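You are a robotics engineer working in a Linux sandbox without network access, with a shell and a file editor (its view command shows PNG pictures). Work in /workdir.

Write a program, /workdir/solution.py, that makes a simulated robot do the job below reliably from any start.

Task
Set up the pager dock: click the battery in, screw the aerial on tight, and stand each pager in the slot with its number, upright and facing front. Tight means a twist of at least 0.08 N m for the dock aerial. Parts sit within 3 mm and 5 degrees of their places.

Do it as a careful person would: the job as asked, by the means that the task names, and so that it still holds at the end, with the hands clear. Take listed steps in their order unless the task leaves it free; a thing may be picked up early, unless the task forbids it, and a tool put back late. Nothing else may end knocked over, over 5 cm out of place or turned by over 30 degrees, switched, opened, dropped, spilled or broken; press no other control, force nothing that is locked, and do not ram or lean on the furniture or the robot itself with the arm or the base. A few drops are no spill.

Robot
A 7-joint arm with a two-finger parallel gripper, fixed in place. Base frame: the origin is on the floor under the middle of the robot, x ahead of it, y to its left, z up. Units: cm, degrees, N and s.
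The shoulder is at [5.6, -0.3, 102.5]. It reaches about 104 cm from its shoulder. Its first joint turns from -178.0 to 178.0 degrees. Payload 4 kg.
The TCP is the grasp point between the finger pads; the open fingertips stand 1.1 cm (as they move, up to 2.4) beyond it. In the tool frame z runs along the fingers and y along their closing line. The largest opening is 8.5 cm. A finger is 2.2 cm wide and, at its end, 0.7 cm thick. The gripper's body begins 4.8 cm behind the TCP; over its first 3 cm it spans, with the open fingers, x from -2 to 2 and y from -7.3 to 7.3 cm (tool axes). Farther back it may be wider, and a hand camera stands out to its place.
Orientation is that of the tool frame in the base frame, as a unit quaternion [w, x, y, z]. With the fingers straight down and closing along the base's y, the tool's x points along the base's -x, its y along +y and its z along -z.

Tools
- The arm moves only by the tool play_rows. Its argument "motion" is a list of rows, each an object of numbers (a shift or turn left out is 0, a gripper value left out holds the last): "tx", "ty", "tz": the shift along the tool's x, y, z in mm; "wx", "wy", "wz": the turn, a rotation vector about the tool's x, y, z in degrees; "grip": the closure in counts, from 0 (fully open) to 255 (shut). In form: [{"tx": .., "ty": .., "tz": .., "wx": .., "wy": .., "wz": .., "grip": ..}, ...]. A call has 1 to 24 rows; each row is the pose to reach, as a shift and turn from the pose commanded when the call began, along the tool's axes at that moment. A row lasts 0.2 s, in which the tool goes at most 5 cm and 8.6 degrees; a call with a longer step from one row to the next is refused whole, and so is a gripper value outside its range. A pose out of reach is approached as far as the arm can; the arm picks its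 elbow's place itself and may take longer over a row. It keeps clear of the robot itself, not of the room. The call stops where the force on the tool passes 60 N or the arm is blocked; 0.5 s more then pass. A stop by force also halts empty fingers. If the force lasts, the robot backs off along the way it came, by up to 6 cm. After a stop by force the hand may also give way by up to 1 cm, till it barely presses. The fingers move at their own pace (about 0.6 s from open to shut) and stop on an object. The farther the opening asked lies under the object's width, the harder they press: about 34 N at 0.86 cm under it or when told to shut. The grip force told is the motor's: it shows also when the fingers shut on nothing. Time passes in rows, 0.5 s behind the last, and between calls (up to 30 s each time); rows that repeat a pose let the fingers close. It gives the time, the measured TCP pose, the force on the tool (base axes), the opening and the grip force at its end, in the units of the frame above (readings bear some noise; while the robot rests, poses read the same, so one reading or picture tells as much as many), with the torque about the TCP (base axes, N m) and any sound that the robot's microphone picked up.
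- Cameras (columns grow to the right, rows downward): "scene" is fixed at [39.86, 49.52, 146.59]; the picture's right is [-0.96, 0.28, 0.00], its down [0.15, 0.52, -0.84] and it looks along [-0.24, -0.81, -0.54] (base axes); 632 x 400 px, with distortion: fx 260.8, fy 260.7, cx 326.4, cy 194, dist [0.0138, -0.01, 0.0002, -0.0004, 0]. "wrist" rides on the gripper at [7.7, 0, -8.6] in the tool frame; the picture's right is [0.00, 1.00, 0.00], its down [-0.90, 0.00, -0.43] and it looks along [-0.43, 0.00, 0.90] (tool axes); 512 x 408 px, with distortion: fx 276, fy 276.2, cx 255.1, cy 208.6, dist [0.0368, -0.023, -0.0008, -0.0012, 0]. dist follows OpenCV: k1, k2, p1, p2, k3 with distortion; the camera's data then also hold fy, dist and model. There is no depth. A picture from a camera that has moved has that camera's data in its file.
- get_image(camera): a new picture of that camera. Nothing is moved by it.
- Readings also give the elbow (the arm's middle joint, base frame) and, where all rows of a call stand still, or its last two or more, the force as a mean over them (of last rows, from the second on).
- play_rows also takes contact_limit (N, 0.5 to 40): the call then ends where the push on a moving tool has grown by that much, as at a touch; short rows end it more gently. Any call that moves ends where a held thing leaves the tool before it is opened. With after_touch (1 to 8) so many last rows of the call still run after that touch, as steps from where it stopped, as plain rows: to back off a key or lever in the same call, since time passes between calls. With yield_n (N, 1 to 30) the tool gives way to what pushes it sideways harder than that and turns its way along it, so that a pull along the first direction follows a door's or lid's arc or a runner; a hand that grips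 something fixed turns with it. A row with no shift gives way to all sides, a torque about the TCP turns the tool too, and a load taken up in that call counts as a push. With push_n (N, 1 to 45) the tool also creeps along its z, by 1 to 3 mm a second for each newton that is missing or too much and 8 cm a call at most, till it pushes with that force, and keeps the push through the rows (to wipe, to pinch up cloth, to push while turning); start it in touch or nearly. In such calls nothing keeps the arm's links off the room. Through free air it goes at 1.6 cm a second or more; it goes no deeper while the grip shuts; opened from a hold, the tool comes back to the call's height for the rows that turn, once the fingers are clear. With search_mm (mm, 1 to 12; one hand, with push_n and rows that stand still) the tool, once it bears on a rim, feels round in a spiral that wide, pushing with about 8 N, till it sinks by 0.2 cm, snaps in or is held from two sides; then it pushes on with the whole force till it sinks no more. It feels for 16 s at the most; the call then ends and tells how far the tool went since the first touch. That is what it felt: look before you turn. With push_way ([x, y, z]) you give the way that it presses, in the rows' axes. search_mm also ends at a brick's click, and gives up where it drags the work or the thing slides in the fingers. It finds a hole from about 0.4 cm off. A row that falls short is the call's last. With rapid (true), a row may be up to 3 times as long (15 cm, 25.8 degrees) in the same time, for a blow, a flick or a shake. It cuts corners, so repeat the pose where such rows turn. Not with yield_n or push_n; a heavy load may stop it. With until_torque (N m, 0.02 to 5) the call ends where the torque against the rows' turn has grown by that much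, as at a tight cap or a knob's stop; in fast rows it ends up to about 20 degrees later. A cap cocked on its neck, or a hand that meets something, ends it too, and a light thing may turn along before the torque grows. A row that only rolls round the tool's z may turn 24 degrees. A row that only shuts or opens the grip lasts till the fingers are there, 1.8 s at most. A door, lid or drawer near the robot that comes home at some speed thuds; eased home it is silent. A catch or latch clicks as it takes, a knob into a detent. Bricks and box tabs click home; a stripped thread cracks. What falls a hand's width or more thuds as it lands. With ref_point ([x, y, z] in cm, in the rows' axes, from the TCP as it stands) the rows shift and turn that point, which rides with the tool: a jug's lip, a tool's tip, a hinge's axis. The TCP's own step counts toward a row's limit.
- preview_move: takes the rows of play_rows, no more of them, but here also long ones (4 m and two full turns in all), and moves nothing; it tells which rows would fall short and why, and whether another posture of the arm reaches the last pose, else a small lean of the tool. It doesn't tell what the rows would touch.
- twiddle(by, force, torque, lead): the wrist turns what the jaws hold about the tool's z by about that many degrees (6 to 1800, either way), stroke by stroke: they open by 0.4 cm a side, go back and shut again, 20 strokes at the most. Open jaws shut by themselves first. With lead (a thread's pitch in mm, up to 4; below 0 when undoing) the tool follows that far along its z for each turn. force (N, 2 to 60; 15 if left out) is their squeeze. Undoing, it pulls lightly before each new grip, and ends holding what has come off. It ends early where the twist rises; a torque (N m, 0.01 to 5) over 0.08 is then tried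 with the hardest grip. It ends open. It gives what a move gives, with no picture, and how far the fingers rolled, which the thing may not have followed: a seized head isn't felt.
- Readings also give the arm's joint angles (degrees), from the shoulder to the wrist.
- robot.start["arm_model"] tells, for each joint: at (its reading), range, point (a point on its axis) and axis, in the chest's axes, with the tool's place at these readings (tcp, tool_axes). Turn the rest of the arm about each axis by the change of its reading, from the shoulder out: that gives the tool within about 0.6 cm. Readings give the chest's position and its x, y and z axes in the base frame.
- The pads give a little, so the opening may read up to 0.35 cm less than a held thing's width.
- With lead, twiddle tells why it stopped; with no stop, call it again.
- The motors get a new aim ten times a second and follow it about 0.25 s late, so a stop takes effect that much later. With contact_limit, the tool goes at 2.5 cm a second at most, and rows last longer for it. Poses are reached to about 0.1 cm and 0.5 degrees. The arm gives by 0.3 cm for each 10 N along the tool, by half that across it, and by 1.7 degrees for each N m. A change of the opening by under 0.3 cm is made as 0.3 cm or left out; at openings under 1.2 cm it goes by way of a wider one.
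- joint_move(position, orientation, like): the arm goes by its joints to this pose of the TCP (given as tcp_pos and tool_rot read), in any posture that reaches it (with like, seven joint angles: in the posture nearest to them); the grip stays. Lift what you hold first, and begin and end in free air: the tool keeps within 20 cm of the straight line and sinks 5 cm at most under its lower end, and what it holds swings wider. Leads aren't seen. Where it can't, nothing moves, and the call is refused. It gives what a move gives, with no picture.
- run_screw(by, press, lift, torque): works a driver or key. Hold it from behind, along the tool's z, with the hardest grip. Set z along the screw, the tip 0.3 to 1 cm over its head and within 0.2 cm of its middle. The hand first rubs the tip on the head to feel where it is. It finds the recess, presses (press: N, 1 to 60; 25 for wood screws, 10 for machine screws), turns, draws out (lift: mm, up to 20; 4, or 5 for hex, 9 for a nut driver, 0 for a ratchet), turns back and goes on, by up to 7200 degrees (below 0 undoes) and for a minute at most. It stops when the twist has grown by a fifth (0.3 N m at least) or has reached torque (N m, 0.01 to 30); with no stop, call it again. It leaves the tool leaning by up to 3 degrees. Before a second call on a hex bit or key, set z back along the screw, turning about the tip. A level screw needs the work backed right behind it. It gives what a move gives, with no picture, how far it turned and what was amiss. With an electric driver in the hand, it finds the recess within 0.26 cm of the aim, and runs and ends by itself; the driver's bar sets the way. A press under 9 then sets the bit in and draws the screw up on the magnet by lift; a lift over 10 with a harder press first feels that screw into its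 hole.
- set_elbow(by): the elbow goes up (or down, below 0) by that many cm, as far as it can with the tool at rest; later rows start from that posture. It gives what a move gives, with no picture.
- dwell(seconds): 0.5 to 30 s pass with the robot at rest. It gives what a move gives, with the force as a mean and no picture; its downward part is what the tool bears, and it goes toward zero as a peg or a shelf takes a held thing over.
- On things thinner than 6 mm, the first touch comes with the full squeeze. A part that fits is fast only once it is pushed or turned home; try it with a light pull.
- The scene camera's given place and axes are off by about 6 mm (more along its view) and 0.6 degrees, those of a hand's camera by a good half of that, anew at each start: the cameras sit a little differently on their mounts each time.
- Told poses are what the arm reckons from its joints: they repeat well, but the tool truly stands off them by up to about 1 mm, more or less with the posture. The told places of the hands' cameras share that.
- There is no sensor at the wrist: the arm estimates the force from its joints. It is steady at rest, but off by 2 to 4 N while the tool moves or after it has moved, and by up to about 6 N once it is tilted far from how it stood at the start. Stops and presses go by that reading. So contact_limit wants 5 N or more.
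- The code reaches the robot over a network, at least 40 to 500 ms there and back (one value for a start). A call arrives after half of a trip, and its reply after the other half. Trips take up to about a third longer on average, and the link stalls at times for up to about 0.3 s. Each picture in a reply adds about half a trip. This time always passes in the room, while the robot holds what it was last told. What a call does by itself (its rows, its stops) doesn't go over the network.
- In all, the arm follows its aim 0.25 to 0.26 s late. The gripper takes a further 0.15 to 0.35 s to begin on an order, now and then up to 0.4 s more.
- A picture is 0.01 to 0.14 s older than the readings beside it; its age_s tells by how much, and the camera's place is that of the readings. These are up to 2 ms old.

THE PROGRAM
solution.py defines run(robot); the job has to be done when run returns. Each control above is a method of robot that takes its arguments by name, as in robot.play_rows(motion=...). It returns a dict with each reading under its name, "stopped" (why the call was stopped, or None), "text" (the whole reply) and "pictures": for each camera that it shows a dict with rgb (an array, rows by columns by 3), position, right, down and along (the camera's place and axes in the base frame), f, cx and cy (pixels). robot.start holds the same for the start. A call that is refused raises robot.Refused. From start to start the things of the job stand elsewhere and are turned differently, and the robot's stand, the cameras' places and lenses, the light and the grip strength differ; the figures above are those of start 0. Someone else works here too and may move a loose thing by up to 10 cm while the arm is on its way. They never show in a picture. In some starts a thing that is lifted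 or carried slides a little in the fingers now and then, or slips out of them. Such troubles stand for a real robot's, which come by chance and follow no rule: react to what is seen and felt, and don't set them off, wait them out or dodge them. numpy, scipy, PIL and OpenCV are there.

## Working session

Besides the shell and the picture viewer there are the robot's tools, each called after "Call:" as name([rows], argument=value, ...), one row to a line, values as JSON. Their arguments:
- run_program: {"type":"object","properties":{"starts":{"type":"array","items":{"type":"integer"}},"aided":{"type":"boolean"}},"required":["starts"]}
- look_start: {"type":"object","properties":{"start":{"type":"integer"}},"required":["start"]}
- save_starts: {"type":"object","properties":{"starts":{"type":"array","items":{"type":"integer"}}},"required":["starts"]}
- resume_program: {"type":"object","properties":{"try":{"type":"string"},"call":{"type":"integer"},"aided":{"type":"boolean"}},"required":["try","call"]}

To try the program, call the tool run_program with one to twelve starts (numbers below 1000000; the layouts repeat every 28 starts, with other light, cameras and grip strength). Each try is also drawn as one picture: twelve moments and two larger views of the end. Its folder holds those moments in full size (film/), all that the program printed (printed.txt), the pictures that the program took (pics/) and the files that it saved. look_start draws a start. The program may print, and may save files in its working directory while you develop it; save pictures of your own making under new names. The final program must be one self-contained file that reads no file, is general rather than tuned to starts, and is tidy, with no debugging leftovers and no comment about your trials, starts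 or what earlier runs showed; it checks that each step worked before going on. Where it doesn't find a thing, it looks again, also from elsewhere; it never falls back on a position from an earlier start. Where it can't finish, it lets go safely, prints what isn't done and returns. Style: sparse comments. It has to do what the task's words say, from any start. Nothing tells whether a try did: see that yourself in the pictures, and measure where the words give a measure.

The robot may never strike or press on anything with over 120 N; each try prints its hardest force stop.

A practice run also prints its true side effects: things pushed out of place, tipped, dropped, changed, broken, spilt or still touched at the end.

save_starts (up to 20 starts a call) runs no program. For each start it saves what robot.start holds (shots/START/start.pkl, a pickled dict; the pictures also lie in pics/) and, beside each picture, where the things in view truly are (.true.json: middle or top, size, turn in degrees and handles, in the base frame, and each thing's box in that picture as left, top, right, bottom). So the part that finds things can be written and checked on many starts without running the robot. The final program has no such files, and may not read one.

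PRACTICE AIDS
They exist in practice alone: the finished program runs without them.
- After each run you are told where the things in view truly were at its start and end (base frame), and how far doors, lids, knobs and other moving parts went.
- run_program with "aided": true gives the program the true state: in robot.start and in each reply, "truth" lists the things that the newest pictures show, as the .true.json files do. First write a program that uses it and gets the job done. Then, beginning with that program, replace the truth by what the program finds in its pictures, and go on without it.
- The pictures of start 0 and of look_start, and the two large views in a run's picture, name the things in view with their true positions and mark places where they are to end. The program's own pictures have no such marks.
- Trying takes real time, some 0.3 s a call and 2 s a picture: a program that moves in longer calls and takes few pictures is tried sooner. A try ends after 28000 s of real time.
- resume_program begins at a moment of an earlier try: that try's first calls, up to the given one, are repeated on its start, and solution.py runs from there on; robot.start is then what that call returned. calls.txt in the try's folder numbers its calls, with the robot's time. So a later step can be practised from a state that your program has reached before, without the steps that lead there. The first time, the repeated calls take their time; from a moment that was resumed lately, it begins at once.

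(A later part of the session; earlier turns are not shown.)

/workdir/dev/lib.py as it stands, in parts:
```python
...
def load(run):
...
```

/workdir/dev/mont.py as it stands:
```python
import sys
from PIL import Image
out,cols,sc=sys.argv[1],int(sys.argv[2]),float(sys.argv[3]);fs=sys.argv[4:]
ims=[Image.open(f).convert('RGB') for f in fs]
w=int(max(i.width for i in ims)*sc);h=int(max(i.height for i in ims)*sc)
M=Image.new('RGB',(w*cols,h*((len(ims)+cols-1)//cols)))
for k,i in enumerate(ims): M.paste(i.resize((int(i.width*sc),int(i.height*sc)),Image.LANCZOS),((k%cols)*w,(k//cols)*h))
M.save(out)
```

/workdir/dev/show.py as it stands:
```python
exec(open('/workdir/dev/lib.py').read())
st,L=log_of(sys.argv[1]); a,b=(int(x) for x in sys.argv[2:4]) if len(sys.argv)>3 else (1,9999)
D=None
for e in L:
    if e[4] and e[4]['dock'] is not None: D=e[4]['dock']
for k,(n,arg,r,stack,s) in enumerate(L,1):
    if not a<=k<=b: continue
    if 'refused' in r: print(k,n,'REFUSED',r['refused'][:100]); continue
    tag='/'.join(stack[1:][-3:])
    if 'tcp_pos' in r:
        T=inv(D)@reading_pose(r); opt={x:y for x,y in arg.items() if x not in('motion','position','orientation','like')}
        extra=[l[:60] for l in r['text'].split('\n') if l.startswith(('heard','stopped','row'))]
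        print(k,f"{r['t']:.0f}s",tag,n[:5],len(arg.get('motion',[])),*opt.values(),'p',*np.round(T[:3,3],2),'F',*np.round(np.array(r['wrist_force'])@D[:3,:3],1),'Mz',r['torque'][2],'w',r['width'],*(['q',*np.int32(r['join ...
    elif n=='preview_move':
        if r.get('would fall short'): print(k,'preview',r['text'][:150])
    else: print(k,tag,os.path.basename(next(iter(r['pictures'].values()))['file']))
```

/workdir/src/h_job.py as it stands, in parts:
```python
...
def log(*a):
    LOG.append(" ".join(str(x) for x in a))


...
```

```bash
cd /workdir && grep -l twiddle runs/*/solution.py | head; grep -c "" runs/00[2-9]*/printed.txt; cat dev/x3.py dev/x4.py; cut -c1-260 runs/009_start0/printed.txt | head -40
```

```text
runs/008_start0/solution.py
runs/008_start12/solution.py
runs/009_start0/solution.py
runs/010_start25/solution.py
runs/011_start25/solution.py
runs/012_start25/solution.py
runs/013_start25/solution.py
runs/004_start8/printed.txt:29
runs/005_start8/printed.txt:36
runs/006_start1/printed.txt:10
runs/006_start10/printed.txt:10
runs/006_start14/printed.txt:10
runs/006_start15/printed.txt:13
runs/006_start2/printed.txt:10
runs/006_start7/printed.txt:13
runs/007_start10/printed.txt:26
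runs/007_start11/printed.txt:26
runs/008_start0/printed.txt:2
runs/008_start12/printed.txt:2
runs/009_start0/printed.txt:17
def run(robot):
    a=Arm(robot)
    D=shift(45.6,-32.9,90.9)@turn(z=-135)
    def H(x,y,z,lean,yaw=0): return D@shift(x,y,z)@turn(z=yaw)@turn(x=lean)@HAND_DOWN
    T=H(5,-5,30,12); q,c=a.kin.postures(T); a.swing_to(T,q[0,c[0].argmin()])
    a.glide(H(5,5,22,12))
    C=[a.T.copy()]; f=open('o.txt','w')
    def mv(tag,W,n,**k):
        tgt=W(C[0]); P=[between(C[0],tgt,(i+1)/n) for i in range(n)]
        keep=a.T; a.T=C[0]; rows=a.rows(P); a.T=keep
        a.note(robot.play_rows(motion=rows,**k)); C[0]=tgt; rep(tag)
    def rep(tag):
        r=a.reply; R=D[:3,:3]
        print(tag,'e',np.round((a.T[:3,3]-C[0][:3,3])@R,2),np.round(C[0][:3,:3]@offset(C[0],a.T)[3:]@R,2),'F',np.round(np.array(r['wrist_force'])@R,1),'M',np.round(np.array(r['torque'])@R,2),'Mtool',round(float(np.array(r['torque'])@a.T[:3,2]),2),r['stopped'] or '',file=f)
    def sh(x=0,y=0,z=0): return lambda T: shift(*(D[:3,:3]@[x,y,z]))@T
    def roll(d): return lambda T: T@turn(z=d)
    def spin(d): return lambda T: shift(*T[:3,3])@turn(z=-d)@shift(*-T[:3,3])@T
    rep('0')
    for k in range(2): a.note(robot.dwell(seconds=2)); rep('dwell')
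    for k in range(4): mv('down1',sh(z=-1),5)
    for k in range(2): mv('still',sh(),3)
    for k in range(2): mv('up1',sh(z=1),5)
    for k in range(5): mv('x+.05',sh(x=.05),1)
    for k in range(5): mv('x-.05',sh(x=-.05),1)
    for k in range(4): mv('y+.05',sh(y=.05),1)
    for k in range(4): mv('y-.05',sh(y=-.05),1)
    for d in (10,10,10,2,2,-2,-2,-10,-10,-10): mv(f'roll{d}',roll(d),4)
    for d in (10,10,10,2,2,-2,-2,-10,-10,-10): mv(f'spin{d}',spin(d),4)
    for k in range(2): a.note(robot.dwell(seconds=2)); rep('dwell')
    for lim in (0.1,0.2,0.3):
      for nm,g in (('roll',roll),('spin',spin)):
        C[0]=a.T.copy(); mv('back',g(-40),8); mv(f'{nm} until{lim}',g(40),16,until_torque=lim)
    a.note(robot.twiddle(by=200,force=20,torque=0.13,lead=1)); print(a.reply['text'][-200:],file=f)
    f.close()
def run(robot):
    a=Arm.__new__(Arm); a.robot=robot; a.note(robot.start); f=open('o.txt','w')
    def tr():
        t={x['name']:x for x in a.reply.get('truth',[])}
        return [(t[n]['centre'],t[n]['yaw'],t[n]['tilt']) for n in ('dock aerial','pager dock') if n in t]
    def rep(tag):
        r=a.reply; print(tag,round(a.T[2,3],2),'F',*r['wrist_force'],'Mz',r['torque'][2],'w',r['width'],*tr(),(r['stopped'] or '')[:30],[l for l in r['text'].split('\n') if 'heard' in l] or '',file=f)
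    rep('start')
    C=a.T.copy(); axis=shift(*C[:3,3])
    def at(d,dz=0): return raised(axis@turn(z=d)@inv(axis)@C,dz)
    def go(P,**k):
        nonlocal aim
        keep=a.T; a.T=aim; rows=a.rows(route_poses([aim,P],1,5)); a.note(robot.play_rows(motion=rows,**k)); aim=P
    aim=C; dz=0
    for s in range(30):
        a.grip(3.2); go(at(45,dz)); a.grip(1.9); rep(f'shut{s}')
        for d in (15,-15,-45):
            dz-=0.1/12; go(at(d,dz)); rep(d)
        hi=locals().get("hi",0)+(a.reply["torque"][2]>0.4)
        if hi>=3: break
    f.close()
  File "solution.py", line 1280, in run
    try: _run(r)
         ~~~~^^^
  File "solution.py", line 1255, in run
    job.seat_battery()
    ~~~~~~~~~~~~~~~~^^
  File "solution.py", line 1216, in seat_battery
    grasp, S = self.fetch(part)
               ~~~~~~~~~~^^^^^^
  File "solution.py", line 1195, in fetch
    grasp, S, final = self.plan.next_move(part)
                      ~~~~~~~~~~~~~~~~~~~^^^^^^
  File "solution.py", line 970, in next_move
    raise Trouble(f"no room for the hand at the {part.name} or its place")
<run_path>.Trouble: no room for the hand at the battery or its place

cpu 7
```

```bash
cd /workdir && python dev/show.py 017_start25 636 643 q | cut -c1-230; python dev/show.py 017_start25 706 711 q | cut -c1-230; python dev/show.py 017_start25 797 804 q | cut -c1-230;  python dev/show.py 017_start25 848 861 q | cut -c1-200; python dev/mont.py /tmp/a.png 3 0.9 runs/017_start25/pics/051_wrist.png runs/017_start25/pics/463_wrist.png $(python dev/show.py 017_start25 850 858 | grep -o "[0-9]*_wrist.png" | sed 's|^|runs/017_start25/pics/|') $(python dev/show.py 017_start25 968 971 | grep -o "[0-9]*_wrist.png" | sed 's|^|runs/017_start25/pics/|')
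```

```text
636 1240s by_joints/follow/glide play_ 2 p -17.87 -6.29 9.31 F 0.4 -3.0 -2.5 Mz 0.35 w 6.01 q 10 41 3 78 47 88 -126
637 pick/sight/look 693_wrist.png
638 1244s come_down/lower/glide play_ 20 8 p -17.86 -6.11 4.58 F 2.0 -4.0 -1.8 Mz 0.52 w 6.01 q 10 45 2 81 47 84 -131
639 pick/sight/look 695_wrist.png
640 1247s come_down/lower/glide play_ 9 8 p -17.84 -6.12 2.4 F 0.6 -3.3 0.7 Mz 0.52 w 6.01 q 10 47 2 82 47 82 -133
641 1249s fetch/pick/grip play_ 1 p -17.85 -6.11 2.41 F 0.3 -3.3 1.0 Mz 0.53 w 4.49 q 10 47 2 82 47 82 -133
642 1250s pick/rise/glide play_ 4 p -17.78 -6.15 5.93 F 1.6 -4.5 0.0 Mz 0.39 w 3.37 q 10 44 3 81 47 85 -130 stopped in row 4: the held thing left the tool; the commande
643 1253s withdraw/rise/glide play_ 12 p -17.82 -6.18 17.08 F -0.4 -1.6 -0.4 Mz -0.1 w 0.0 q 11 36 4 72 47 95 -118
706 1373s come_down/lower/glide play_ 20 8 p -25.46 -15.33 4.83 F 0.9 -1.5 2.5 Mz 0.34 w 6.01 q 19 28 0 101 45 63 59
707 pick/sight/look 765_wrist.png
708 1375s come_down/lower/glide play_ 9 8 p -25.49 -15.33 2.63 F 0.6 -0.8 -1.6 Mz 0.19 w 6.01 q 20 30 0 102 46 60 56
709 1377s fetch/pick/grip play_ 1 p -25.5 -15.34 2.65 F 0.5 -1.1 -1.7 Mz 0.2 w 4.49 q 20 30 0 102 46 60 56
710 1378s pick/rise/glide play_ 4 p -25.44 -15.31 6.07 F 0.2 -2.9 0.4 Mz -0.03 w 2.41 q 19 27 0 100 45 64 60 stopped in row 4: the held thing left the tool; the commande
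711 1381s withdraw/rise/glide play_ 11 p -25.43 -15.25 17.05 F 1.1 -3.0 -1.2 Mz 0.12 w 0.0 q 18 20 -1 88 41 78 73
797 pick/sight/look 857_wrist.png
798 1567s come_down/lower/glide play_ 9 8 p 19.24 -6.36 2.31 F 0.2 -2.5 1.0 Mz 0.17 w 5.97 q -62 28 0 91 0 60 13
799 1569s fetch/pick/grip play_ 1 p 19.24 -6.35 2.35 F 0.2 -2.8 0.8 Mz 0.17 w 4.49 q -62 28 0 91 0 60 14
800 1571s pick/rise/glide play_ 4 p 19.24 -6.37 5.91 F -0.4 -2.5 1.3 Mz -0.18 w 4.49 q -62 25 0 87 0 66 14
801 pick/check_hold/look 861_wrist.png
803 1573s by_rows/follow/glide play_ 20 p 17.3 -7.91 9.3 F 1.3 -5.5 0.0 Mz 0.0 w 2.05 q -62 21 -1 87 0 70 24 stopped in row 5: the held thing left the tool; the commande
804 1575s withdraw/rise/glide play_ 8 p 17.26 -7.98 17.07 F 1.2 -1.8 0.6 Mz -0.23 w 0.0 q -62 19 -1 76 0 83 24
848 1666s fetch/pick/grip play_ 1 p 1.51 -17.84 2.37 F 0.8 -0.6 0.4 Mz 0.04 w 4.49 q -4 36 0 106 39 82 -152
849 1667s pick/rise/glide play_ 4 p 1.54 -17.87 5.87 F 0.7 -2.3 -1.4 Mz -0.1 w 4.49 q -4 32 0 104 38 86 -149
850 pick/check_hold/look 911_wrist.png
852 1674s by_rows/follow/glide play_ 24 p 3.65 -9.45 15.44 F -0.7 -3.3 -0.7 Mz -0.05 w 4.49 q -74 -6 -28 119 -6 31 -174
853 1675s by_rows/follow/glide play_ 1 p 3.63 -9.44 15.43 F -0.7 -3.4 -0.8 Mz -0.07 w 4.49 q -74 -6 -28 119 -6 31 -174
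854 carry/check_hold/look 915_wrist.png
855 1677s line_up/settle/glide play_ 4 p 3.65 -9.39 13.45 F -0.6 -1.5 0.6 Mz 0.09 w 4.49 q -74 -4 -28 121 -5 27 -175
856 insert/check_hold/look 917_wrist.png
857 1679s insert/lower/glide play_ 24 7 p 3.56 -9.39 12.85 F -0.7 -3.4 0.8 Mz 0.14 w 4.49 q -75 -4 -30 123 -5 25 -175 stopped in row 9: the force on the tool changed by as much a
858 1680s insert/rise/glide play_ 1 p 3.57 -9.43 13.5 F -0.2 -3.0 -0.6 Mz -0.19 w 4.49 q -75 -5 -29 122 -6 27 -175
859 insert/check_hold/look 920_wrist.png
860 1683s insert/lower/glide play_ 24 7 p 3.65 -9.45 12.88 F -1.3 -3.8 0.8 Mz -0.07 w 4.49 q -75 -4 -29 123 -5 25 -175 stopped in row 9: the force on the tool changed by as much a
861 1684s insert/rise/glide play_ 1 p 3.56 -9.41 13.47 F -0.9 -2.9 -0.3 Mz -0.16 w 4.49 q -75 -4 -29 122 -5 27 -175
```

View /tmp/a.png

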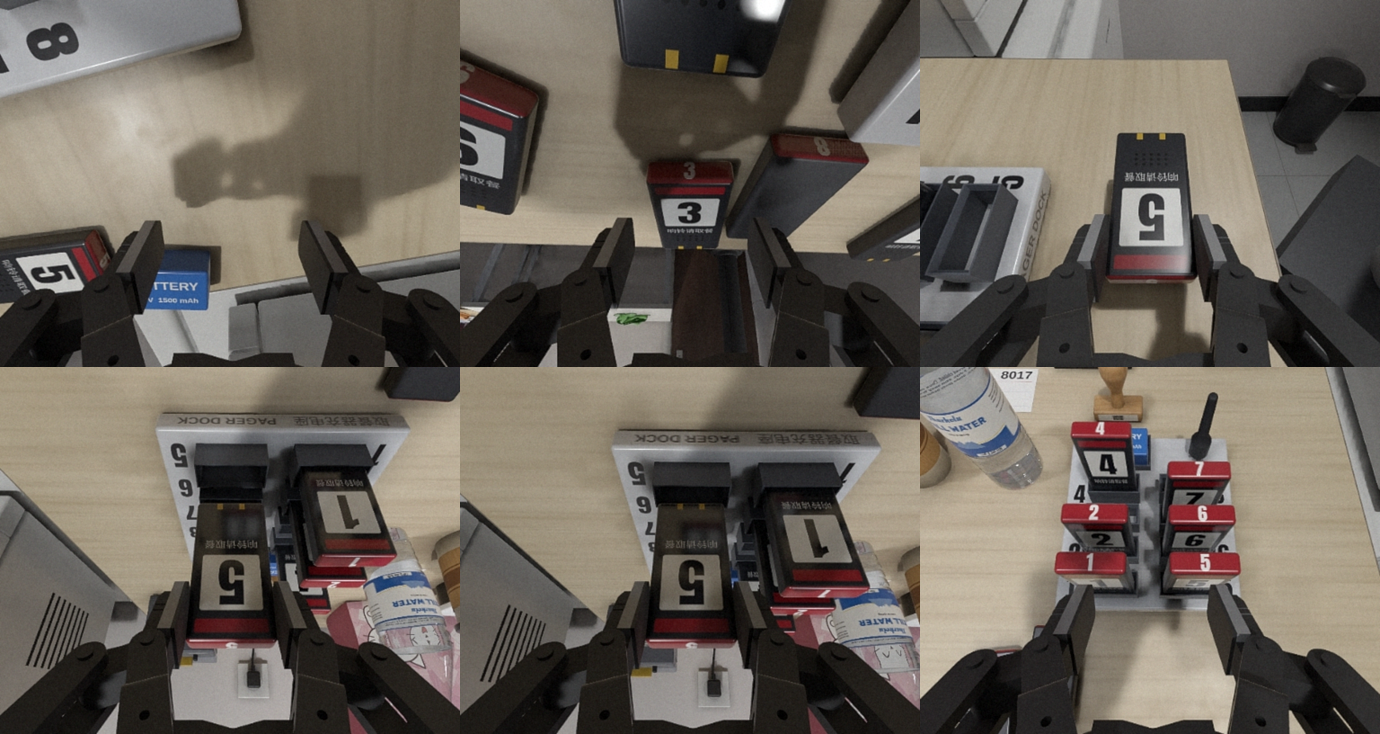

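```bash
cd /workdir && grep " dock " runs/017_start1/log.txt | tr '\n' ';' | cut -c1-900; echo; grep " dock " runs/017_start25/log.txt | awk '$1>280 && $1<310'; python - <<'E'
exec(open('/workdir/dev/lib.py').read())
st,L=pickle.load(open('/workdir/runs/017_start1/log.pkl','rb'))
last=None
for k,e in enumerate(L,1):
    t={x['name']:x for x in e[2].get('truth',[])}
    if 'pager dock' in t:
        d=(t['pager dock']['centre'],t['pager dock']['yaw']); a=t.get('dock aerial',{})
        if d!=last: print(k,e[3][-3:],d)
        last=d
    if 330<k<462 and 'dock aerial' in t and k%6==3: print('  ',k,t['dock aerial']['centre'][2],t['dock aerial']['yaw'],end='')
E
cat runs/013_start25/o.txt | cut -c1-120 | awk 'NR%4==1' | head -32
```

```text
51 dock [-0.01  0.1   0.12] 0.69;140 dock [-0.08  0.03  0.14] 0.82;143 dock [-0.03 -0.04  0.05] 0.82;146 dock [ 0.12  0.09 -0.3 ] 0.75;149 dock [-0.05 -0.08  0.32] 0.71;262 dock [ 0.06  0.03 -0.03] 0.78;265 dock [-0.11 -0.05  0.01] 0.77;268 dock [ 0.11  0.12 -0.27] 0.7;271 dock [-0.07 -0.08  0.16] 0.68;323 dock [-0.05  0.12  0.42] 0.79;516 dock [ 0.48  0.64 -0.31] 0.77;536 dock [-0.02 -0.02 -0.04] 0.79;555 dock [ 0.02 -0.02 -0.03] 0.81;575 dock [-0.01  0.03  0.07] 0.84;611 dock [ 0.01  0.   -0.1 ] 0.83;632 dock [ 0.1  -0.04  0.2 ] 0.79;656 dock [-0.13 -0.08 -0.21] 0.59;693 dock [-0.01  0.12  0.18] 0.64;696 dock [0.02 0.31 0.06] 0.54;699 dock [-0.09 -0.13 -2.75] 0.44;703 dock [ 0.19  0.18 -0.28] 0.74;707 dock [-0.13 -0.54 -0.02] 0.55;

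306 dock [ 0.01  0.   -0.03] 0.76
1 ['by_joints', 'follow', 'glide'] ([45.6, -39.9, 93.1], -135.0)
136 ['insert', 'let_go', 'grip'] ([45.6, -40.0, 93.1], -135.0)
302 ['line_up', 'settle', 'glide'] ([45.7, -40.0, 93.1], -135.0)
330 ['fit_part', 'tighten', 'grip'] ([45.7, -40.1, 93.1], -135.0)
   333 97.4 -150.0337 ['fit_part', 'tighten', 'glide'] ([45.7, -40.0, 93.1], -135.0)
   339 97.4 133.0341 ['fit_part', 'tighten', 'glide'] ([45.7, -40.0, 93.1], -134.0)
342 ['fit_part', 'tighten', 'grip'] ([45.7, -40.0, 93.1], -135.0)
   345 97.4 78.0348 ['fit_part', 'tighten', 'grip'] ([45.7, -39.9, 93.1], -135.0)
349 ['fit_part', 'tighten', 'glide'] ([45.6, -39.9, 93.1], -135.0)
350 ['fit_part', 'tighten', 'glide'] ([45.6, -39.7, 93.1], -135.0)
351 ['fit_part', 'tighten', 'glide'] ([45.8, -39.6, 93.4], -134.0)
   351 97.8 74.0352 ['fit_part', 'tighten', 'grip'] ([45.8, -39.6, 93.1], -134.0)
356 ['fit_part', 'tighten', 'glide'] ([45.8, -39.8, 93.1], -134.0)
   357 97.3 -14.0359 ['fit_part', 'tighten', 'glide'] ([45.8, -39.9, 93.1], -134.0)
360 ['fit_part', 'tighten', 'grip'] ([45.8, -40.2, 93.1], -135.0)
361 ['fit_part', 'tighten', 'glide'] ([45.6, -40.4, 93.1], -136.0)
362 ['fit_part', 'tighten', 'glide'] ([45.9, -40.3, 93.6], -135.0)
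363 ['fit_part', 'tighten', 'glide'] ([45.9, -40.0, 93.4], -135.0)
   363 98.0 -14.0364 ['fit_part', 'tighten', 'grip'] ([45.9, -40.1, 93.1], -135.0)
   369 97.3 -103.0374 ['fit_part', 'tighten', 'glide'] ([45.9, -40.0, 93.5], -135.0)
375 ['fit_part', 'tighten', 'glide'] ([45.9, -40.0, 93.6], -135.0)
   375 98.1 -177.0376 ['fit_part', 'tighten', 'grip'] ([45.9, -40.1, 93.1], -135.0)
   381 97.3 103.0386 ['fit_part', 'tighten', 'glide'] ([45.9, -40.0, 93.4], -135.0)
387 ['fit_part', 'tighten', 'glide'] ([45.9, -40.1, 93.5], -135.0)
   387 98.0 102.0388 ['fit_part', 'tighten', 'grip'] ([45.9, -40.1, 93.1], -135.0)
   393 97.2 14.0398 ['fit_part', 'tighten', 'glide'] ([46.0, -40.1, 93.5], -134.0)
399 ['fit_part', 'tighten', 'glide'] ([45.9, -40.2, 93.5], -135.0)
   399 97.9 8.0400 ['fit_part', 'tighten', 'grip'] ([45.9, -40.3, 93.1], -135.0)
   405 97.2 -77.0409 ['fit_part', 'tighten', 'glide'] ([45.9, -40.2, 93.1], -135.0)
410 ['fit_part', 'tighten', 'glide'] ([45.9, -40.2, 93.3], -135.0)
411 ['fit_part', 'tighten', 'glide'] ([45.9, -40.1, 93.6], -135.0)
   411 98.0 -158.0412 ['fit_part', 'tighten', 'grip'] ([45.9, -40.2, 93.1], -135.0)
   417 97.2 108.0422 ['fit_part', 'tighten', 'glide'] ([46.0, -40.1, 93.4], -134.0)
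423 ['fit_part', 'tighten', 'glide'] ([45.9, -40.2, 93.5], -135.0)
   423 97.8 106.0424 ['fit_part', 'tighten', 'grip'] ([45.9, -40.3, 93.1], -135.0)
   429 97.1 16.0432 ['fit_part', 'tighten', 'grip'] ([45.9, -40.2, 93.1], -135.0)
433 ['fit_part', 'tighten', 'glide'] ([46.1, -39.9, 93.1], -134.0)
434 ['fit_part', 'tighten', 'glide'] ([46.2, -39.9, 93.3], -133.0)
435 ['fit_part', 'tighten', 'glide'] ([45.9, -40.7, 93.5], -135.0)
   435 97.9 -14.0436 ['fit_part', 'tighten', 'grip'] ([46.0, -40.7, 93.1], -135.0)
438 ['fit_part', 'tighten', 'grip'] ([45.9, -40.7, 93.1], -135.0)
439 ['fit_part', 'tighten', 'glide'] ([45.9, -40.2, 93.1], -135.0)
   441 97.1 -75.0444 ['fit_part', 'tighten', 'grip'] ([45.9, -40.1, 93.1], -135.0)
445 ['fit_part', 'tighten', 'glide'] ([46.0, -40.0, 93.1], -134.0)
446 ['fit_part', 'tighten', 'glide'] ([46.2, -39.9, 93.3], -133.0)
447 ['fit_part', 'tighten', 'glide'] ([45.9, -40.6, 93.5], -135.0)
   447 97.9 -103.0448 ['fit_part', 'tighten', 'grip'] ([45.9, -40.7, 93.1], -135.0)
450 ['fit_part', 'tighten', 'grip'] ([45.9, -40.6, 93.1], -135.0)
452 ['fit_part', 'tighten', 'glide'] ([45.9, -40.5, 93.1], -135.0)
453 ['fit_part', 'tighten', 'glide'] ([45.9, -40.3, 93.1], -135.0)
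   453 97.1 -165.0455 ['fit_part', 'tighten', 'glide'] ([46.0, -40.2, 93.1], -134.0)
456 ['fit_part', 'tighten', 'grip'] ([46.1, -39.6, 93.1], -132.0)
458 ['fit_part', 'tighten', 'glide'] ([45.9, -40.4, 93.2], -135.0)
459 ['fit_part', 'tighten', 'glide'] ([45.9, -40.7, 93.6], -135.0)
   459 98.0 -165.0460 ['fit_part', 'tighten', 'grip'] ([45.8, -40.8, 93.1], -135.0)
start 96.76 F -2.8 0.7 0.6 Mz 0.26 w 2.21 ([47.2, -42.2, 97.4], -162.0, 0) ([45.6, -32.8, 93.1], -135.0, 0) stopped in r
-45 96.74 F -5.3 2.0 1.2 Mz 0.14 w 2.15 ([47.2, -42.2, 97.4], 107.0, 0) ([45.6, -32.8, 93.1], -135.0, 0)  
-45 96.67 F 0.1 -2.1 -1.0 Mz 0.0 w 2.15 ([47.3, -42.1, 97.4], 16.0, 0) ([45.7, -32.8, 93.1], -135.0, 0)  
-45 96.71 F -3.9 3.2 1.2 Mz 0.01 w 2.15 ([47.3, -42.2, 97.3], -74.0, 0) ([45.7, -32.8, 93.1], -135.0, 0)  
-45 96.61 F -5.3 2.7 -1.4 Mz 0.12 w 2.15 ([47.4, -42.1, 97.3], -165.0, 0) ([45.8, -32.8, 93.1], -134.0, 0)  
-45 96.66 F -1.1 6.1 0.6 Mz 0.16 w 2.15 ([47.4, -42.2, 97.3], 105.0, 0) ([45.8, -32.8, 93.1], -134.0, 0)  
-45 96.62 F -4.0 6.0 -0.4 Mz 0.2 w 2.15 ([47.4, -42.1, 97.3], 14.0, 0) ([45.8, -32.8, 93.1], -134.0, 0)  
-45 96.55 F -3.5 7.0 -1.0 Mz 0.18 w 2.15 ([47.4, -42.1, 97.2], -76.0, 0) ([45.8, -32.8, 93.1], -134.0, 0)  
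-45 96.57 F -2.9 5.6 1.5 Mz 0.05 w 2.15 ([47.4, -42.2, 97.2], -166.0, 0) ([45.8, -32.8, 93.1], -134.0, 0)  
-45 96.46 F -4.3 4.2 0.9 Mz 0.14 w 2.15 ([47.4, -42.2, 97.2], 104.0, 0) ([45.8, -32.8, 93.1], -134.0, 0)  
-45 96.49 F -3.2 5.5 0.9 Mz 0.1 w 2.15 ([47.4, -42.2, 97.2], 14.0, 0) ([45.8, -32.8, 93.1], -134.0, 0)  
-45 96.47 F -4.9 5.0 -0.6 Mz 0.12 w 2.15 ([47.4, -42.2, 97.1], -77.0, 0) ([45.8, -32.8, 93.1], -134.0, 0)  
-45 96.45 F -1.3 3.6 1.1 Mz 0.02 w 2.15 ([47.4, -42.2, 97.1], -166.0, 0) ([45.8, -32.8, 93.1], -134.0, 0)  
-45 96.37 F -3.5 3.8 0.5 Mz 0.07 w 2.15 ([47.4, -42.2, 97.1], 104.0, 0) ([45.8, -32.8, 93.1], -134.0, 0)  
-45 96.33 F -3.4 4.4 -0.2 Mz 0.17 w 2.15 ([47.4, -42.2, 97.1], 14.0, 0) ([45.8, -32.8, 93.1], -134.0, 0)  
-45 96.36 F -4.7 4.4 -0.3 Mz 0.24 w 2.15 ([47.4, -42.1, 97.0], -76.0, 0) ([45.8, -32.8, 93.1], -134.0, 0)  
-45 96.29 F -3.6 0.8 1.9 Mz 0.32 w 2.15 ([47.4, -42.1, 97.0], -161.0, 0) ([45.8, -32.8, 93.1], -134.0, 0)  
-45 96.36 F -2.3 -0.9 -0.4 Mz 0.35 w 2.15 ([47.4, -42.1, 97.0], -161.0, 0) ([45.7, -32.8, 93.1], -134.0, 0)  
-45 96.28 F -1.9 -1.9 -1.4 Mz 0.31 w 2.15 ([47.3, -42.2, 97.0], -162.0, 0) ([45.7, -32.8, 93.1], -135.0, 0)  
-45 96.23 F -3.8 0.1 -0.2 Mz 0.34 w 2.15 ([47.2, -42.2, 97.0], -162.0, 0) ([45.7, -32.8, 93.1], -135.0, 0)  
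-45 96.24 F -6.4 -2.1 0.2 Mz 0.36 w 2.15 ([47.1, -42.1, 97.0], -162.0, 0) ([45.6, -32.8, 93.1], -135.0, 0)  
-45 96.26 F -4.7 -4.4 0.0 Mz 0.11 w 2.15 ([47.1, -41.9, 97.0], -162.0, 0) ([45.6, -32.6, 93.1], -135.0, 0)  
-45 96.15 F -4.7 -3.2 0.4 Mz 0.25 w 2.15 ([47.1, -41.9, 97.0], -162.0, 0) ([45.6, -32.6, 93.1], -135.0, 0)  
-45 96.23 F -0.8 2.0 -0.2 Mz -0.01 w 2.11 ([46.8, -41.7, 97.0], -163.0, 0) ([45.5, -32.4, 93.1], -136.0, 0) stopped in r
-45 96.23 F -4.1 1.5 1.3 Mz 0.24 w 2.11 ([46.8, -41.9, 97.0], -163.0, 0) ([45.5, -32.5, 93.1], -136.0, 0)  
-45 96.18 F -1.1 -1.1 0.0 Mz 0.16 w 2.11 ([46.8, -42.0, 97.0], -164.0, 0) ([45.5, -32.7, 93.1], -137.0, 0)  
-45 96.13 F -4.1 0.6 -1.2 Mz 0.22 w 2.11 ([46.7, -42.1, 97.0], -164.0, 0) ([45.4, -32.7, 93.1], -137.0, 0)  
-45 96.14 F -4.1 -0.9 0.7 Mz 0.16 w 2.11 ([46.7, -42.1, 97.0], -164.0, 0) ([45.4, -32.7, 93.1], -137.0, 0)  
-45 96.08 F -5.5 -3.6 0.6 Mz 0.35 w 2.11 ([46.4, -42.0, 97.0], -165.0, 0) ([45.3, -32.7, 93.1], -138.0, 0)  
-45 96.11 F -4.7 0.8 0.1 Mz 0.14 w 2.11 ([46.3, -41.8, 97.0], -165.0, 0) ([45.3, -32.4, 93.1], -138.0, 0) stopped in row
-45 96.08 F -6.7 2.4 0.8 Mz 0.19 w 2.11 ([46.1, -42.1, 97.0], -166.0, 0) ([45.1, -32.7, 93.1], -139.0, 0) stopped in row
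```

```bash
cd /workdir && wc -l src/* && cat src/a_geom.py src/b_arm.py src/c_view.py
```

```text
  125 src/a_geom.py
  101 src/b_arm.py
  170 src/c_view.py
  131 src/d_parts.py
  253 src/e_find.py
   97 src/f_robot.py
  241 src/g_world.py
  481 src/h_job.py
 1599 total
"""Sets up the pager dock: battery, aerial, then the eight pagers. Units: cm, degrees, N."""
import contextlib
import copy
import functools
import itertools
from collections import namedtuple

import cv2
import numpy as np
from scipy import ndimage
from scipy.optimize import linear_sum_assignment
from scipy.spatial import cKDTree
from scipy.spatial.transform import Rotation

UP = np.array([0.0, 0.0, 1.0])


class Trouble(Exception):
    """A step didn't work."""


class Cramped(Trouble):
    """The fingers don't fit round a part where it lies."""


# ---------------------------------------------------------------- poses

def pose(R=np.eye(3), p=(0, 0, 0)):
    T = np.eye(4)
    T[:3, :3], T[:3, 3] = R, p
    return T


def shift(x=0.0, y=0.0, z=0.0):
    return pose(p=(x, y, z))


def turn(x=0.0, y=0.0, z=0.0):
    return pose(Rotation.from_rotvec([x, y, z], degrees=True).as_matrix())


def nudge(v):
    """The pose of a shift (cm) and a rotation vector (degrees)."""
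    return shift(*v[:3]) @ turn(*v[3:6])


def offset(A, B):
    """The shift and rotation vector that take A to B, in A's axes."""
    D = inv(A) @ B
    return np.r_[D[:3, 3], Rotation.from_matrix(D[:3, :3]).as_rotvec(degrees=True)]


def apart(A, B):
    v = offset(A, B)
    return np.linalg.norm(v[:3]), np.linalg.norm(v[3:])


def within(A, B, cm, degrees):
    return np.less(apart(A, B), (cm, degrees)).all()


def inv(T):
    return np.linalg.inv(T)


def apply(T, X):
    return np.asarray(X, float) @ np.swapaxes(T[..., :3, :3], -1, -2) + (T[:3, 3] if T.ndim == 2 else T[..., None, :3, 3])


def raised(T, h):
    return shift(z=h) @ T


def heading(v):
    return np.degrees(np.arctan2(v[1], v[0]))


def wrap(a):
    return (a + 180) % 360 - 180


def unit(v):
    return v / np.maximum(np.linalg.norm(v, axis=-1, keepdims=True), 1e-9)


def box(x, y, z):
    """A box from its three ranges, as its pose and half sizes."""
    r = np.array([x, y, z], float)
    return shift(*r.mean(1)), np.abs(r[:, 1] - r[:, 0]) / 2


def placed(T, boxes):
    return [(T @ B, h) for B, h in boxes]


def skin(boxes, step):
    """Points on the faces of boxes."""
    out = []
    for B, h in boxes:
        g = np.stack(np.meshgrid(*[np.linspace(-a, a, int(np.ceil(2 * a / step)) + 1) for a in h]), -1).reshape(-1, 3)
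        out.append(apply(B, g[(np.abs(g) > h - 1e-6).any(1)]))
    return np.concatenate(out)


def box_distance(X, boxes):
    d = np.full(X.shape[:-1], np.inf)
    for B, h in boxes:
        e = np.abs((X - B[:3, 3]) @ B[:3, :3]) - h
        d = np.minimum(d, np.sqrt((np.maximum(e, 0) ** 2).sum(-1)) + np.minimum(e.max(-1), 0))
    return d


def hidden(eye, X, boxes):
    """Which points lie behind any of the boxes, seen from the eye."""
    out = np.zeros(len(X), bool)
    for B, h in boxes:
        o = (eye - B[:3, 3]) @ B[:3, :3]
        d = (X - eye) @ B[:3, :3]
        d = np.where(np.abs(d) < 1e-9, 1e-9, d)
        a, b = (-h - o) / d, (h - o) / d
        near, far = np.minimum(a, b).max(1), np.maximum(a, b).min(1)
        out |= (near < far) & (far > 0) & (near < 1)
    return out


# ---------------------------------------------------------------- the arm and its hand

FULL_OPEN = 8.5
HAND_DOWN = pose([[0, 1, 0], [1, 0, 0], [0, 0, -1]])  # fingers down, closing along x, camera towards +y
HAND_BODY = [box((-2, 2), (-4.3, 4.3), (-8, -4.8)), box((-3.8, 3.8), (-4.3, 4.3), (-16, -8)),
             box((3.8, 10.2), (-2.3, 2.3), (-12.6, -10)), box((6.4, 9.4), (-2.3, 2.3), (-10, -8.1)),
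             box((-5.5, -3.8), (-2, 2), (-12.4, -8.3)), box((3.8, 8.2), (-4.8, 4.8), (-18, -14.5))]


def tip_reach(width):
    """How far the fingertips stand beyond the TCP."""
    return 1.1 + 0.93 * (np.sqrt(5.715 ** 2 - (width / 2 - 0.5) ** 2) - 4.31)


def finger_boxes(width):
    w, t = width / 2, tip_reach(width)
    return [box((-1.1, 1.1), (s * w, s * (w + thick)), (t - a, t - b))
            for s in (-1, 1) for thick, a, b in ((0.75, 0.8, 0), (1.4, 4.2, 0.8))]


def knuckle_boxes(width):
    w, t = width / 2, tip_reach(width)
    return [b for s in (-1, 1) for b in (box((-2, 2), (s * max(w - 1, 0.85), s * (w + 3.1)), (-4.8, t - 4.2)),
                                         box((-1.7, 1.7), (s * 4.3, s * max(w + 3.1, 6.6)), (-9.5, -4.8)))]


class Kinematics:
    SWIVELS = np.array([0, 12, -12, 25, -25, 40, -40, 60, -60])

    def __init__(self, start):
        model, C = start["arm_model"], np.array(start["chest axes"]).T
        self.zero = np.array(model["at"])
        self.low, self.high = np.array(model["range"]).T
        self.points = np.array(model["point"]) @ C.T + start["chest position"]
        self.axes = unit(np.array(model["axis"]) @ C.T)
        self.tool = pose(Rotation.from_matrix(C @ np.array(model["tool_axes"]).T).as_matrix(),
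                         C @ model["tcp"] + start["chest position"])
        self.shoulder = self.points[1]
        self.wrist = apply(inv(self.tool), self.points[5]) * UP

    def forward(self, q):
        """Tool poses, joint places and joint axes for rows of joint angles."""
        q = np.atleast_2d(q)
        R, t = np.tile(np.eye(3), (len(q), 1, 1)), np.zeros((len(q), 3))
        P, A = np.empty((2, len(q), 7, 3))
        for i, a in enumerate(np.radians(q - self.zero).T):
            P[:, i], A[:, i] = R @ self.points[i] + t, R @ self.axes[i]
            K = np.cross(np.eye(3), self.axes[i])
            R = R @ (np.eye(3) + np.sin(a)[:, None, None] * K + (1 - np.cos(a))[:, None, None] * (K @ K))
            t = P[:, i] - R @ self.points[i]
        T = np.tile(np.eye(4), (len(q), 1, 1))
        T[:, :3, :3], T[:, :3, 3] = R, t
        return T @ self.tool, P, A

    def postures(self, T):
        """Elbow-up joint angles for each pose, and how awkward each is (inf: out of reach)."""
        T = np.repeat(np.reshape(T, (-1, 4, 4)), len(self.SWIVELS), 0)
        goal = T[:, :3, :3] @ self.wrist + T[:, :3, 3]
        q = np.zeros((len(T), 7))
        q[:, 0], q[:, 1], q[:, 3] = heading((goal - self.points[0]).T), 15, 90
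        q[:, 2] = np.resize(self.SWIVELS, len(T))
        free = [0, 1, 3]
        for _ in range(10):
            T0, P, A = self.forward(q)
            miss = goal - P[:, 5]
            J = np.cross(A[:, free], P[:, 5:6] - P[:, free])
            step = np.linalg.solve(J @ J.transpose(0, 2, 1) + 2 * np.eye(3), J @ miss[..., None])[..., 0]
            q[:, free] += np.clip(np.degrees(step), -25, 25)
            q[:, 3] = np.clip(q[:, 3], 5, 170)
        T0, P, A = self.forward(q)
        B = np.stack([np.cross(A[:, 5], A[:, 4]), A[:, 5], A[:, 4]], -1)
        M = B.transpose(0, 2, 1) @ T[:, :3, :3] @ T0[:, :3, :3].transpose(0, 2, 1) @ B
        q[:, 4:] = np.degrees([np.arctan2(M[:, 1, 2], M[:, 0, 2]), np.arccos(np.clip(M[:, 2, 2], -1, 1)),
                               np.arctan2(M[:, 2, 1], -M[:, 2, 0])]).T
        q = wrap(np.stack([q, q * [1, 1, 1, 1, 1, -1, 1] + [0, 0, 0, 0, 180, 0, 180]], 1))
        room = np.minimum(q - self.low, self.high - q)
        cost = (np.abs(q[..., 2]) / 60 + np.abs(q[..., 4]) / 150 + np.maximum(0, 1 - np.abs(q[..., 5]) / 22) * 2
                + (np.maximum(0, 1 - room / [20, 20, 20, 12, 30, 15, 25]) ** 2).sum(-1) * 3
                + np.maximum(0, 1 - q[..., 3] / 35) * 3)
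        cost[(room.min(-1) < 3) | (np.linalg.norm(goal - P[:, 5], axis=1) > 0.2)[:, None]] = np.inf
        n = 2 * len(self.SWIVELS)
        return q.reshape(-1, n, 7), cost.reshape(-1, n)

    def near(self, T, q):
        """The joint angles nearest to q that put the tool at T."""
        for _ in range(20):
            (now,), (P,), (A,) = self.forward(q)
            v = offset(now, T)
            miss = np.r_[now[:3, :3] @ v[:3], 20 * now[:3, :3] @ np.radians(v[3:])]
            J = np.c_[np.cross(A, now[:3, 3] - P), 20 * A].T
            q = q + np.clip(np.degrees(J.T @ np.linalg.solve(J @ J.T + np.eye(6), miss)), -10, 10)
        return q

    def links(self, q):
        """Tool poses, and points along the middle of the arm's links."""
        T, P, _ = self.forward(q)
        flange = T[:, :3, 3] - 17 * T[:, :3, 2]
        spans = ((P[:, 1], P[:, 3], 8), (P[:, 3], P[:, 5], 8), (P[:, 5], flange, 5))
        return T, np.concatenate([np.linspace(a, b, n, axis=1) for a, b, n in spans], 1)


# ---------------------------------------------------------------- pictures and edge fitting

GREY, RED, BLUE, YELLOW = range(4)
CHANNELS = np.array([[0.3, 0.5, 0.2], [1, -1, 0], [-1, 0, 1], [0.5, 0.5, -1]], np.float32)


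class View:
    """A picture with its camera's pose, and the boxes (the hand) that stand in its way."""

    def __init__(self, picture, mount=np.eye(4), blockers=(), tool=None):
        self.rgb = np.asarray(picture["rgb"])[..., :3]
        self.told = pose(np.array([picture["right"], picture["down"], picture["along"]]).T, picture["position"])
        self.cam, self.blockers, self.tool = self.told @ mount, list(blockers), tool
        self.K = np.array([[picture["f"], 0, picture["cx"]], [0, picture.get("fy", picture["f"]), picture["cy"]], [0, 0, 1]])
        self.dist = np.array(picture.get("dist", np.zeros(5)), float)
        level = np.percentile(self.rgb[::4, ::4, 1], 75) + 5
        self.colour = cv2.GaussianBlur(self.rgb.astype(np.float32) / np.float32(level), (0, 0), 0.6)
        self.layers, self.pagers = self.colour @ CHANNELS.T, None

    @property
    def eye(self):
        return self.cam[:3, 3]

    def unblocked(self):
        twin = copy.copy(self)
        twin.blockers = []
        return twin

    def project(self, X, cam=None):
        cam = self.cam if cam is None else cam
        Y = (X - cam[:3, 3]) @ cam[:3, :3]
        x, y = np.clip(np.moveaxis(Y[..., :2] / np.maximum(Y[..., 2:], 1e-3), -1, 0), -1.6, 1.6)
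        k1, k2, p1, p2, k3 = self.dist
        r = np.minimum(x * x + y * y, 2.2)
        g = 1 + r * (k1 + r * (k2 + r * k3))
        uv = np.stack([x * g + 2 * p1 * x * y + p2 * (r + 2 * x * x), y * g + p1 * (r + 2 * y * y) + 2 * p2 * x * y], -1)
        return np.where(Y[..., 2:] > 1, uv * np.diag(self.K)[:2] + self.K[:2, 2], -999.0)

    def rays(self, uv):
        xy = cv2.undistortPoints(np.reshape(uv, (-1, 1, 2)).astype(float), self.K, self.dist)[:, 0]
        return unit(np.c_[xy, np.ones(len(xy))] @ self.cam[:3, :3].T)

    def on_level(self, uv, z):
        d = self.rays(uv)
        return self.eye + d * (z - self.eye[2]) / np.minimum(d[:, 2:], -1e-3)

    def inside(self, uv, margin=2):
        return ((uv >= margin) & (uv <= np.array(self.rgb.shape[1::-1]) - 1 - margin)).all(-1)

    def sees(self, X, others=()):
        return self.inside(self.project(X)) & ~hidden(self.eye, X, self.blockers + list(others))

    def sample(self, image, uv):
        uv = uv.astype(np.float32)
        return cv2.remap(image, uv[..., 0], uv[..., 1], cv2.INTER_LINEAR, borderMode=cv2.BORDER_REPLICATE)

    def patch(self, T, xs, ys, image=None):
        """The picture laid flat on the x-y plane of T."""
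        X = np.stack([*np.meshgrid(xs, ys), np.zeros((len(ys), len(xs)))], -1)
        return self.sample(self.layers if image is None else image, self.project(apply(T, X)))


def outline(corners, channel, sign, step=0.3, inset=0.2):
    """Edge samples round a polygon; the channel is higher (sign 1) or lower (sign -1) within."""
    corners, rows = np.array(corners, float), []
    for a, b in zip(corners, np.roll(corners, -1, 0)):
        t, length = unit(b - a), np.linalg.norm(b - a)
        inward = corners.mean(0) - a
        inward = sign * unit(inward - t * (inward @ t))
        for s in np.linspace(inset, length - inset, max(2, int(length / step))):
            rows.append(np.r_[a + s * t, t, inward, channel])
    return np.array(rows)


def rectangle(x, y, z):
    return [(x[0], y[0], z), (x[1], y[0], z), (x[1], y[1], z), (x[0], y[1], z)]


def ring(radius, z, n, phase=0.0):
    a = np.radians(phase + np.arange(n) * 360 / n)
    return np.c_[radius * np.cos(a), radius * np.sin(a), np.full(n, z)]


class Shape:
    """Printed edges (marks), and edges (rims) that show only where the solids stand out from what is behind.

    The marks of a silhouette show only against a light ground.
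    """

    def __init__(self, marks=None, rims=None, solids=(), sign=-1, silhouette=False):
        self.marks, self.rims = [np.zeros((0, 10)) if e is None else e for e in (marks, rims)]
        self.edges, self.solids, self.sign, self.silhouette = np.r_[self.marks, self.rims], list(solids), sign, silhouette

    def visible(self, view, T, others):
        """The indices of the edge samples to be seen, with their pixels and normals towards the high side."""
        E = self.edges
        X = apply(T, E[:, :3])
        uv = view.project(X)
        along = unit(view.project(X + 0.05 * E[:, 3:6] @ T[:3, :3].T) - uv)
        normal = along[:, ::-1] * [1, -1]
        side = ((view.project(X + 0.05 * E[:, 6:9] @ T[:3, :3].T) - uv) * normal).sum(1)
        solids, dark = placed(T, self.solids), view.blockers + list(others)
        depth = 2.0 if self.silhouette else 1 - 0.12 / np.linalg.norm(X - view.eye, axis=1, keepdims=True)
        keep = view.inside(uv, 4) & ~hidden(view.eye, view.eye + depth * (X - view.eye), solids + dark)
        rim = np.flatnonzero(keep & (np.arange(len(E)) >= len(self.marks)))
        if len(rim):
            beside = uv[rim] + np.array([0.4, 2, -0.4, -2])[:, None, None] * normal[rim]
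            alike = solids + (dark if self.sign < 0 else [])
            solid = hidden(view.eye, view.eye + 500 * view.rays(beside), alike).reshape(2, 2, -1).sum(1)
            side[rim] = self.sign * np.fix((solid[0] - solid[1]) / 2)
        index = np.flatnonzero(keep & (side != 0))
        return index, uv[index], normal[index] * np.sign(side[index])[:, None]


def match_edges(view, shape, T, reach, others=()):
    """For each edge sample in view: its index, the pixel of the picture's edge, its normal and its strength."""
    index, uv, normal = shape.visible(view, T, others)
    if not len(index):
        return index, uv, normal, np.zeros(0)
    s = np.arange(-reach - 1.5, reach + 1.6, 0.5)
    rows = np.arange(len(index))
    line = uv[:, None] + s[:, None] * normal[:, None]
    profile = sum(view.sample(view.layers, line + k * (normal[:, ::-1] * [1, -1])[:, None]) for k in (-1, 0, 1)) / 3
    profile = profile[rows, :, shape.edges[index, 9].astype(int)]
    slope, s = profile[:, 4:] - profile[:, :-4], s[2:-2]
    peak = (slope[:, 1:-1] >= slope[:, :-2]) & (slope[:, 1:-1] > slope[:, 2:])
    merit = np.sqrt(np.maximum(slope[:, 1:-1], 0)) * peak * (1 - 0.5 * (s[1:-1] / reach) ** 2)
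    k = merit.argmax(1) + 1
    a, b, c = slope[rows, k - 1], slope[rows, k], slope[rows, k + 1]
    at = s[k] + 0.5 * np.clip(0.5 * (c - a) / np.maximum(2 * b - a - c, 1e-6), -1, 1)
    return index, uv + at[:, None] * normal, normal, np.where(merit.max(1) > 0, b, 0)


def fit(jobs, slack, reaches, bloom=0.0):
    """Fits parameters so that shapes meet the pictures' edges.

    A job is (view, shape, other solids, function from the parameters to the shape's and the camera's pose).
    Bloom is how far (pixels) blur may shift a shape's edges towards their dark side.
    Gives the parameters and the share of the edge samples that then agree.
    """
    shapes = list({id(job[1]): job[1] for job in jobs}.values()) if bloom else []
    n, share = len(slack), 0.0
    v, slack = np.zeros(n), np.r_[slack, [bloom] * len(shapes)]
    for reach in reaches:
        found, grain = [], []
        for view, shape, others, poses in jobs:
            T, cam = poses(v)
            index, uv, normal, strength = match_edges(view, shape, view.cam @ inv(cam) @ T, reach, others)
            found.append((view, poses, shape.edges[index, :3], uv, normal, np.clip(strength / 0.05 - 0.5, 0, 1)))
            grain.append(np.maximum(1, 22 / np.linalg.norm(apply(T, found[-1][2]) - cam[:3, 3], axis=1)))
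        trust, grain = np.concatenate([f[-1] for f in found]), np.concatenate(grain)
        if trust.sum() < 8:
            return v, 0.0

        def misses(v):
            return np.concatenate([((view.project(apply(poses(v)[0], X), poses(v)[1]) - uv) * normal).sum(1)
                                   for view, poses, X, uv, normal, _ in found])

        r = misses(v)
        J = np.stack([(misses(v + e) - r) / 0.01 for e in 0.01 * np.eye(n)]
                     + [np.repeat([job[1] is s for job in jobs], [len(f[-1]) for f in found]) for s in shapes], 1)
        step, prior = np.zeros(len(slack)), np.r_[v, np.zeros(len(shapes))] / slack ** 2
        for scale in np.geomspace(reach, max(reach / 5, 0.45), 6):
            w = trust / (1 + ((r + J @ step) / np.maximum(scale, 0.45 * grain)) ** 2) ** 2
            step = np.linalg.solve(J.T @ (J * w[:, None]) + np.diag(slack ** -2), -J.T @ (w * r) - prior)
        v = v + step[:n]
        share = float(np.mean((np.abs(r + J @ step) < grain) * trust))
    return v, share
```

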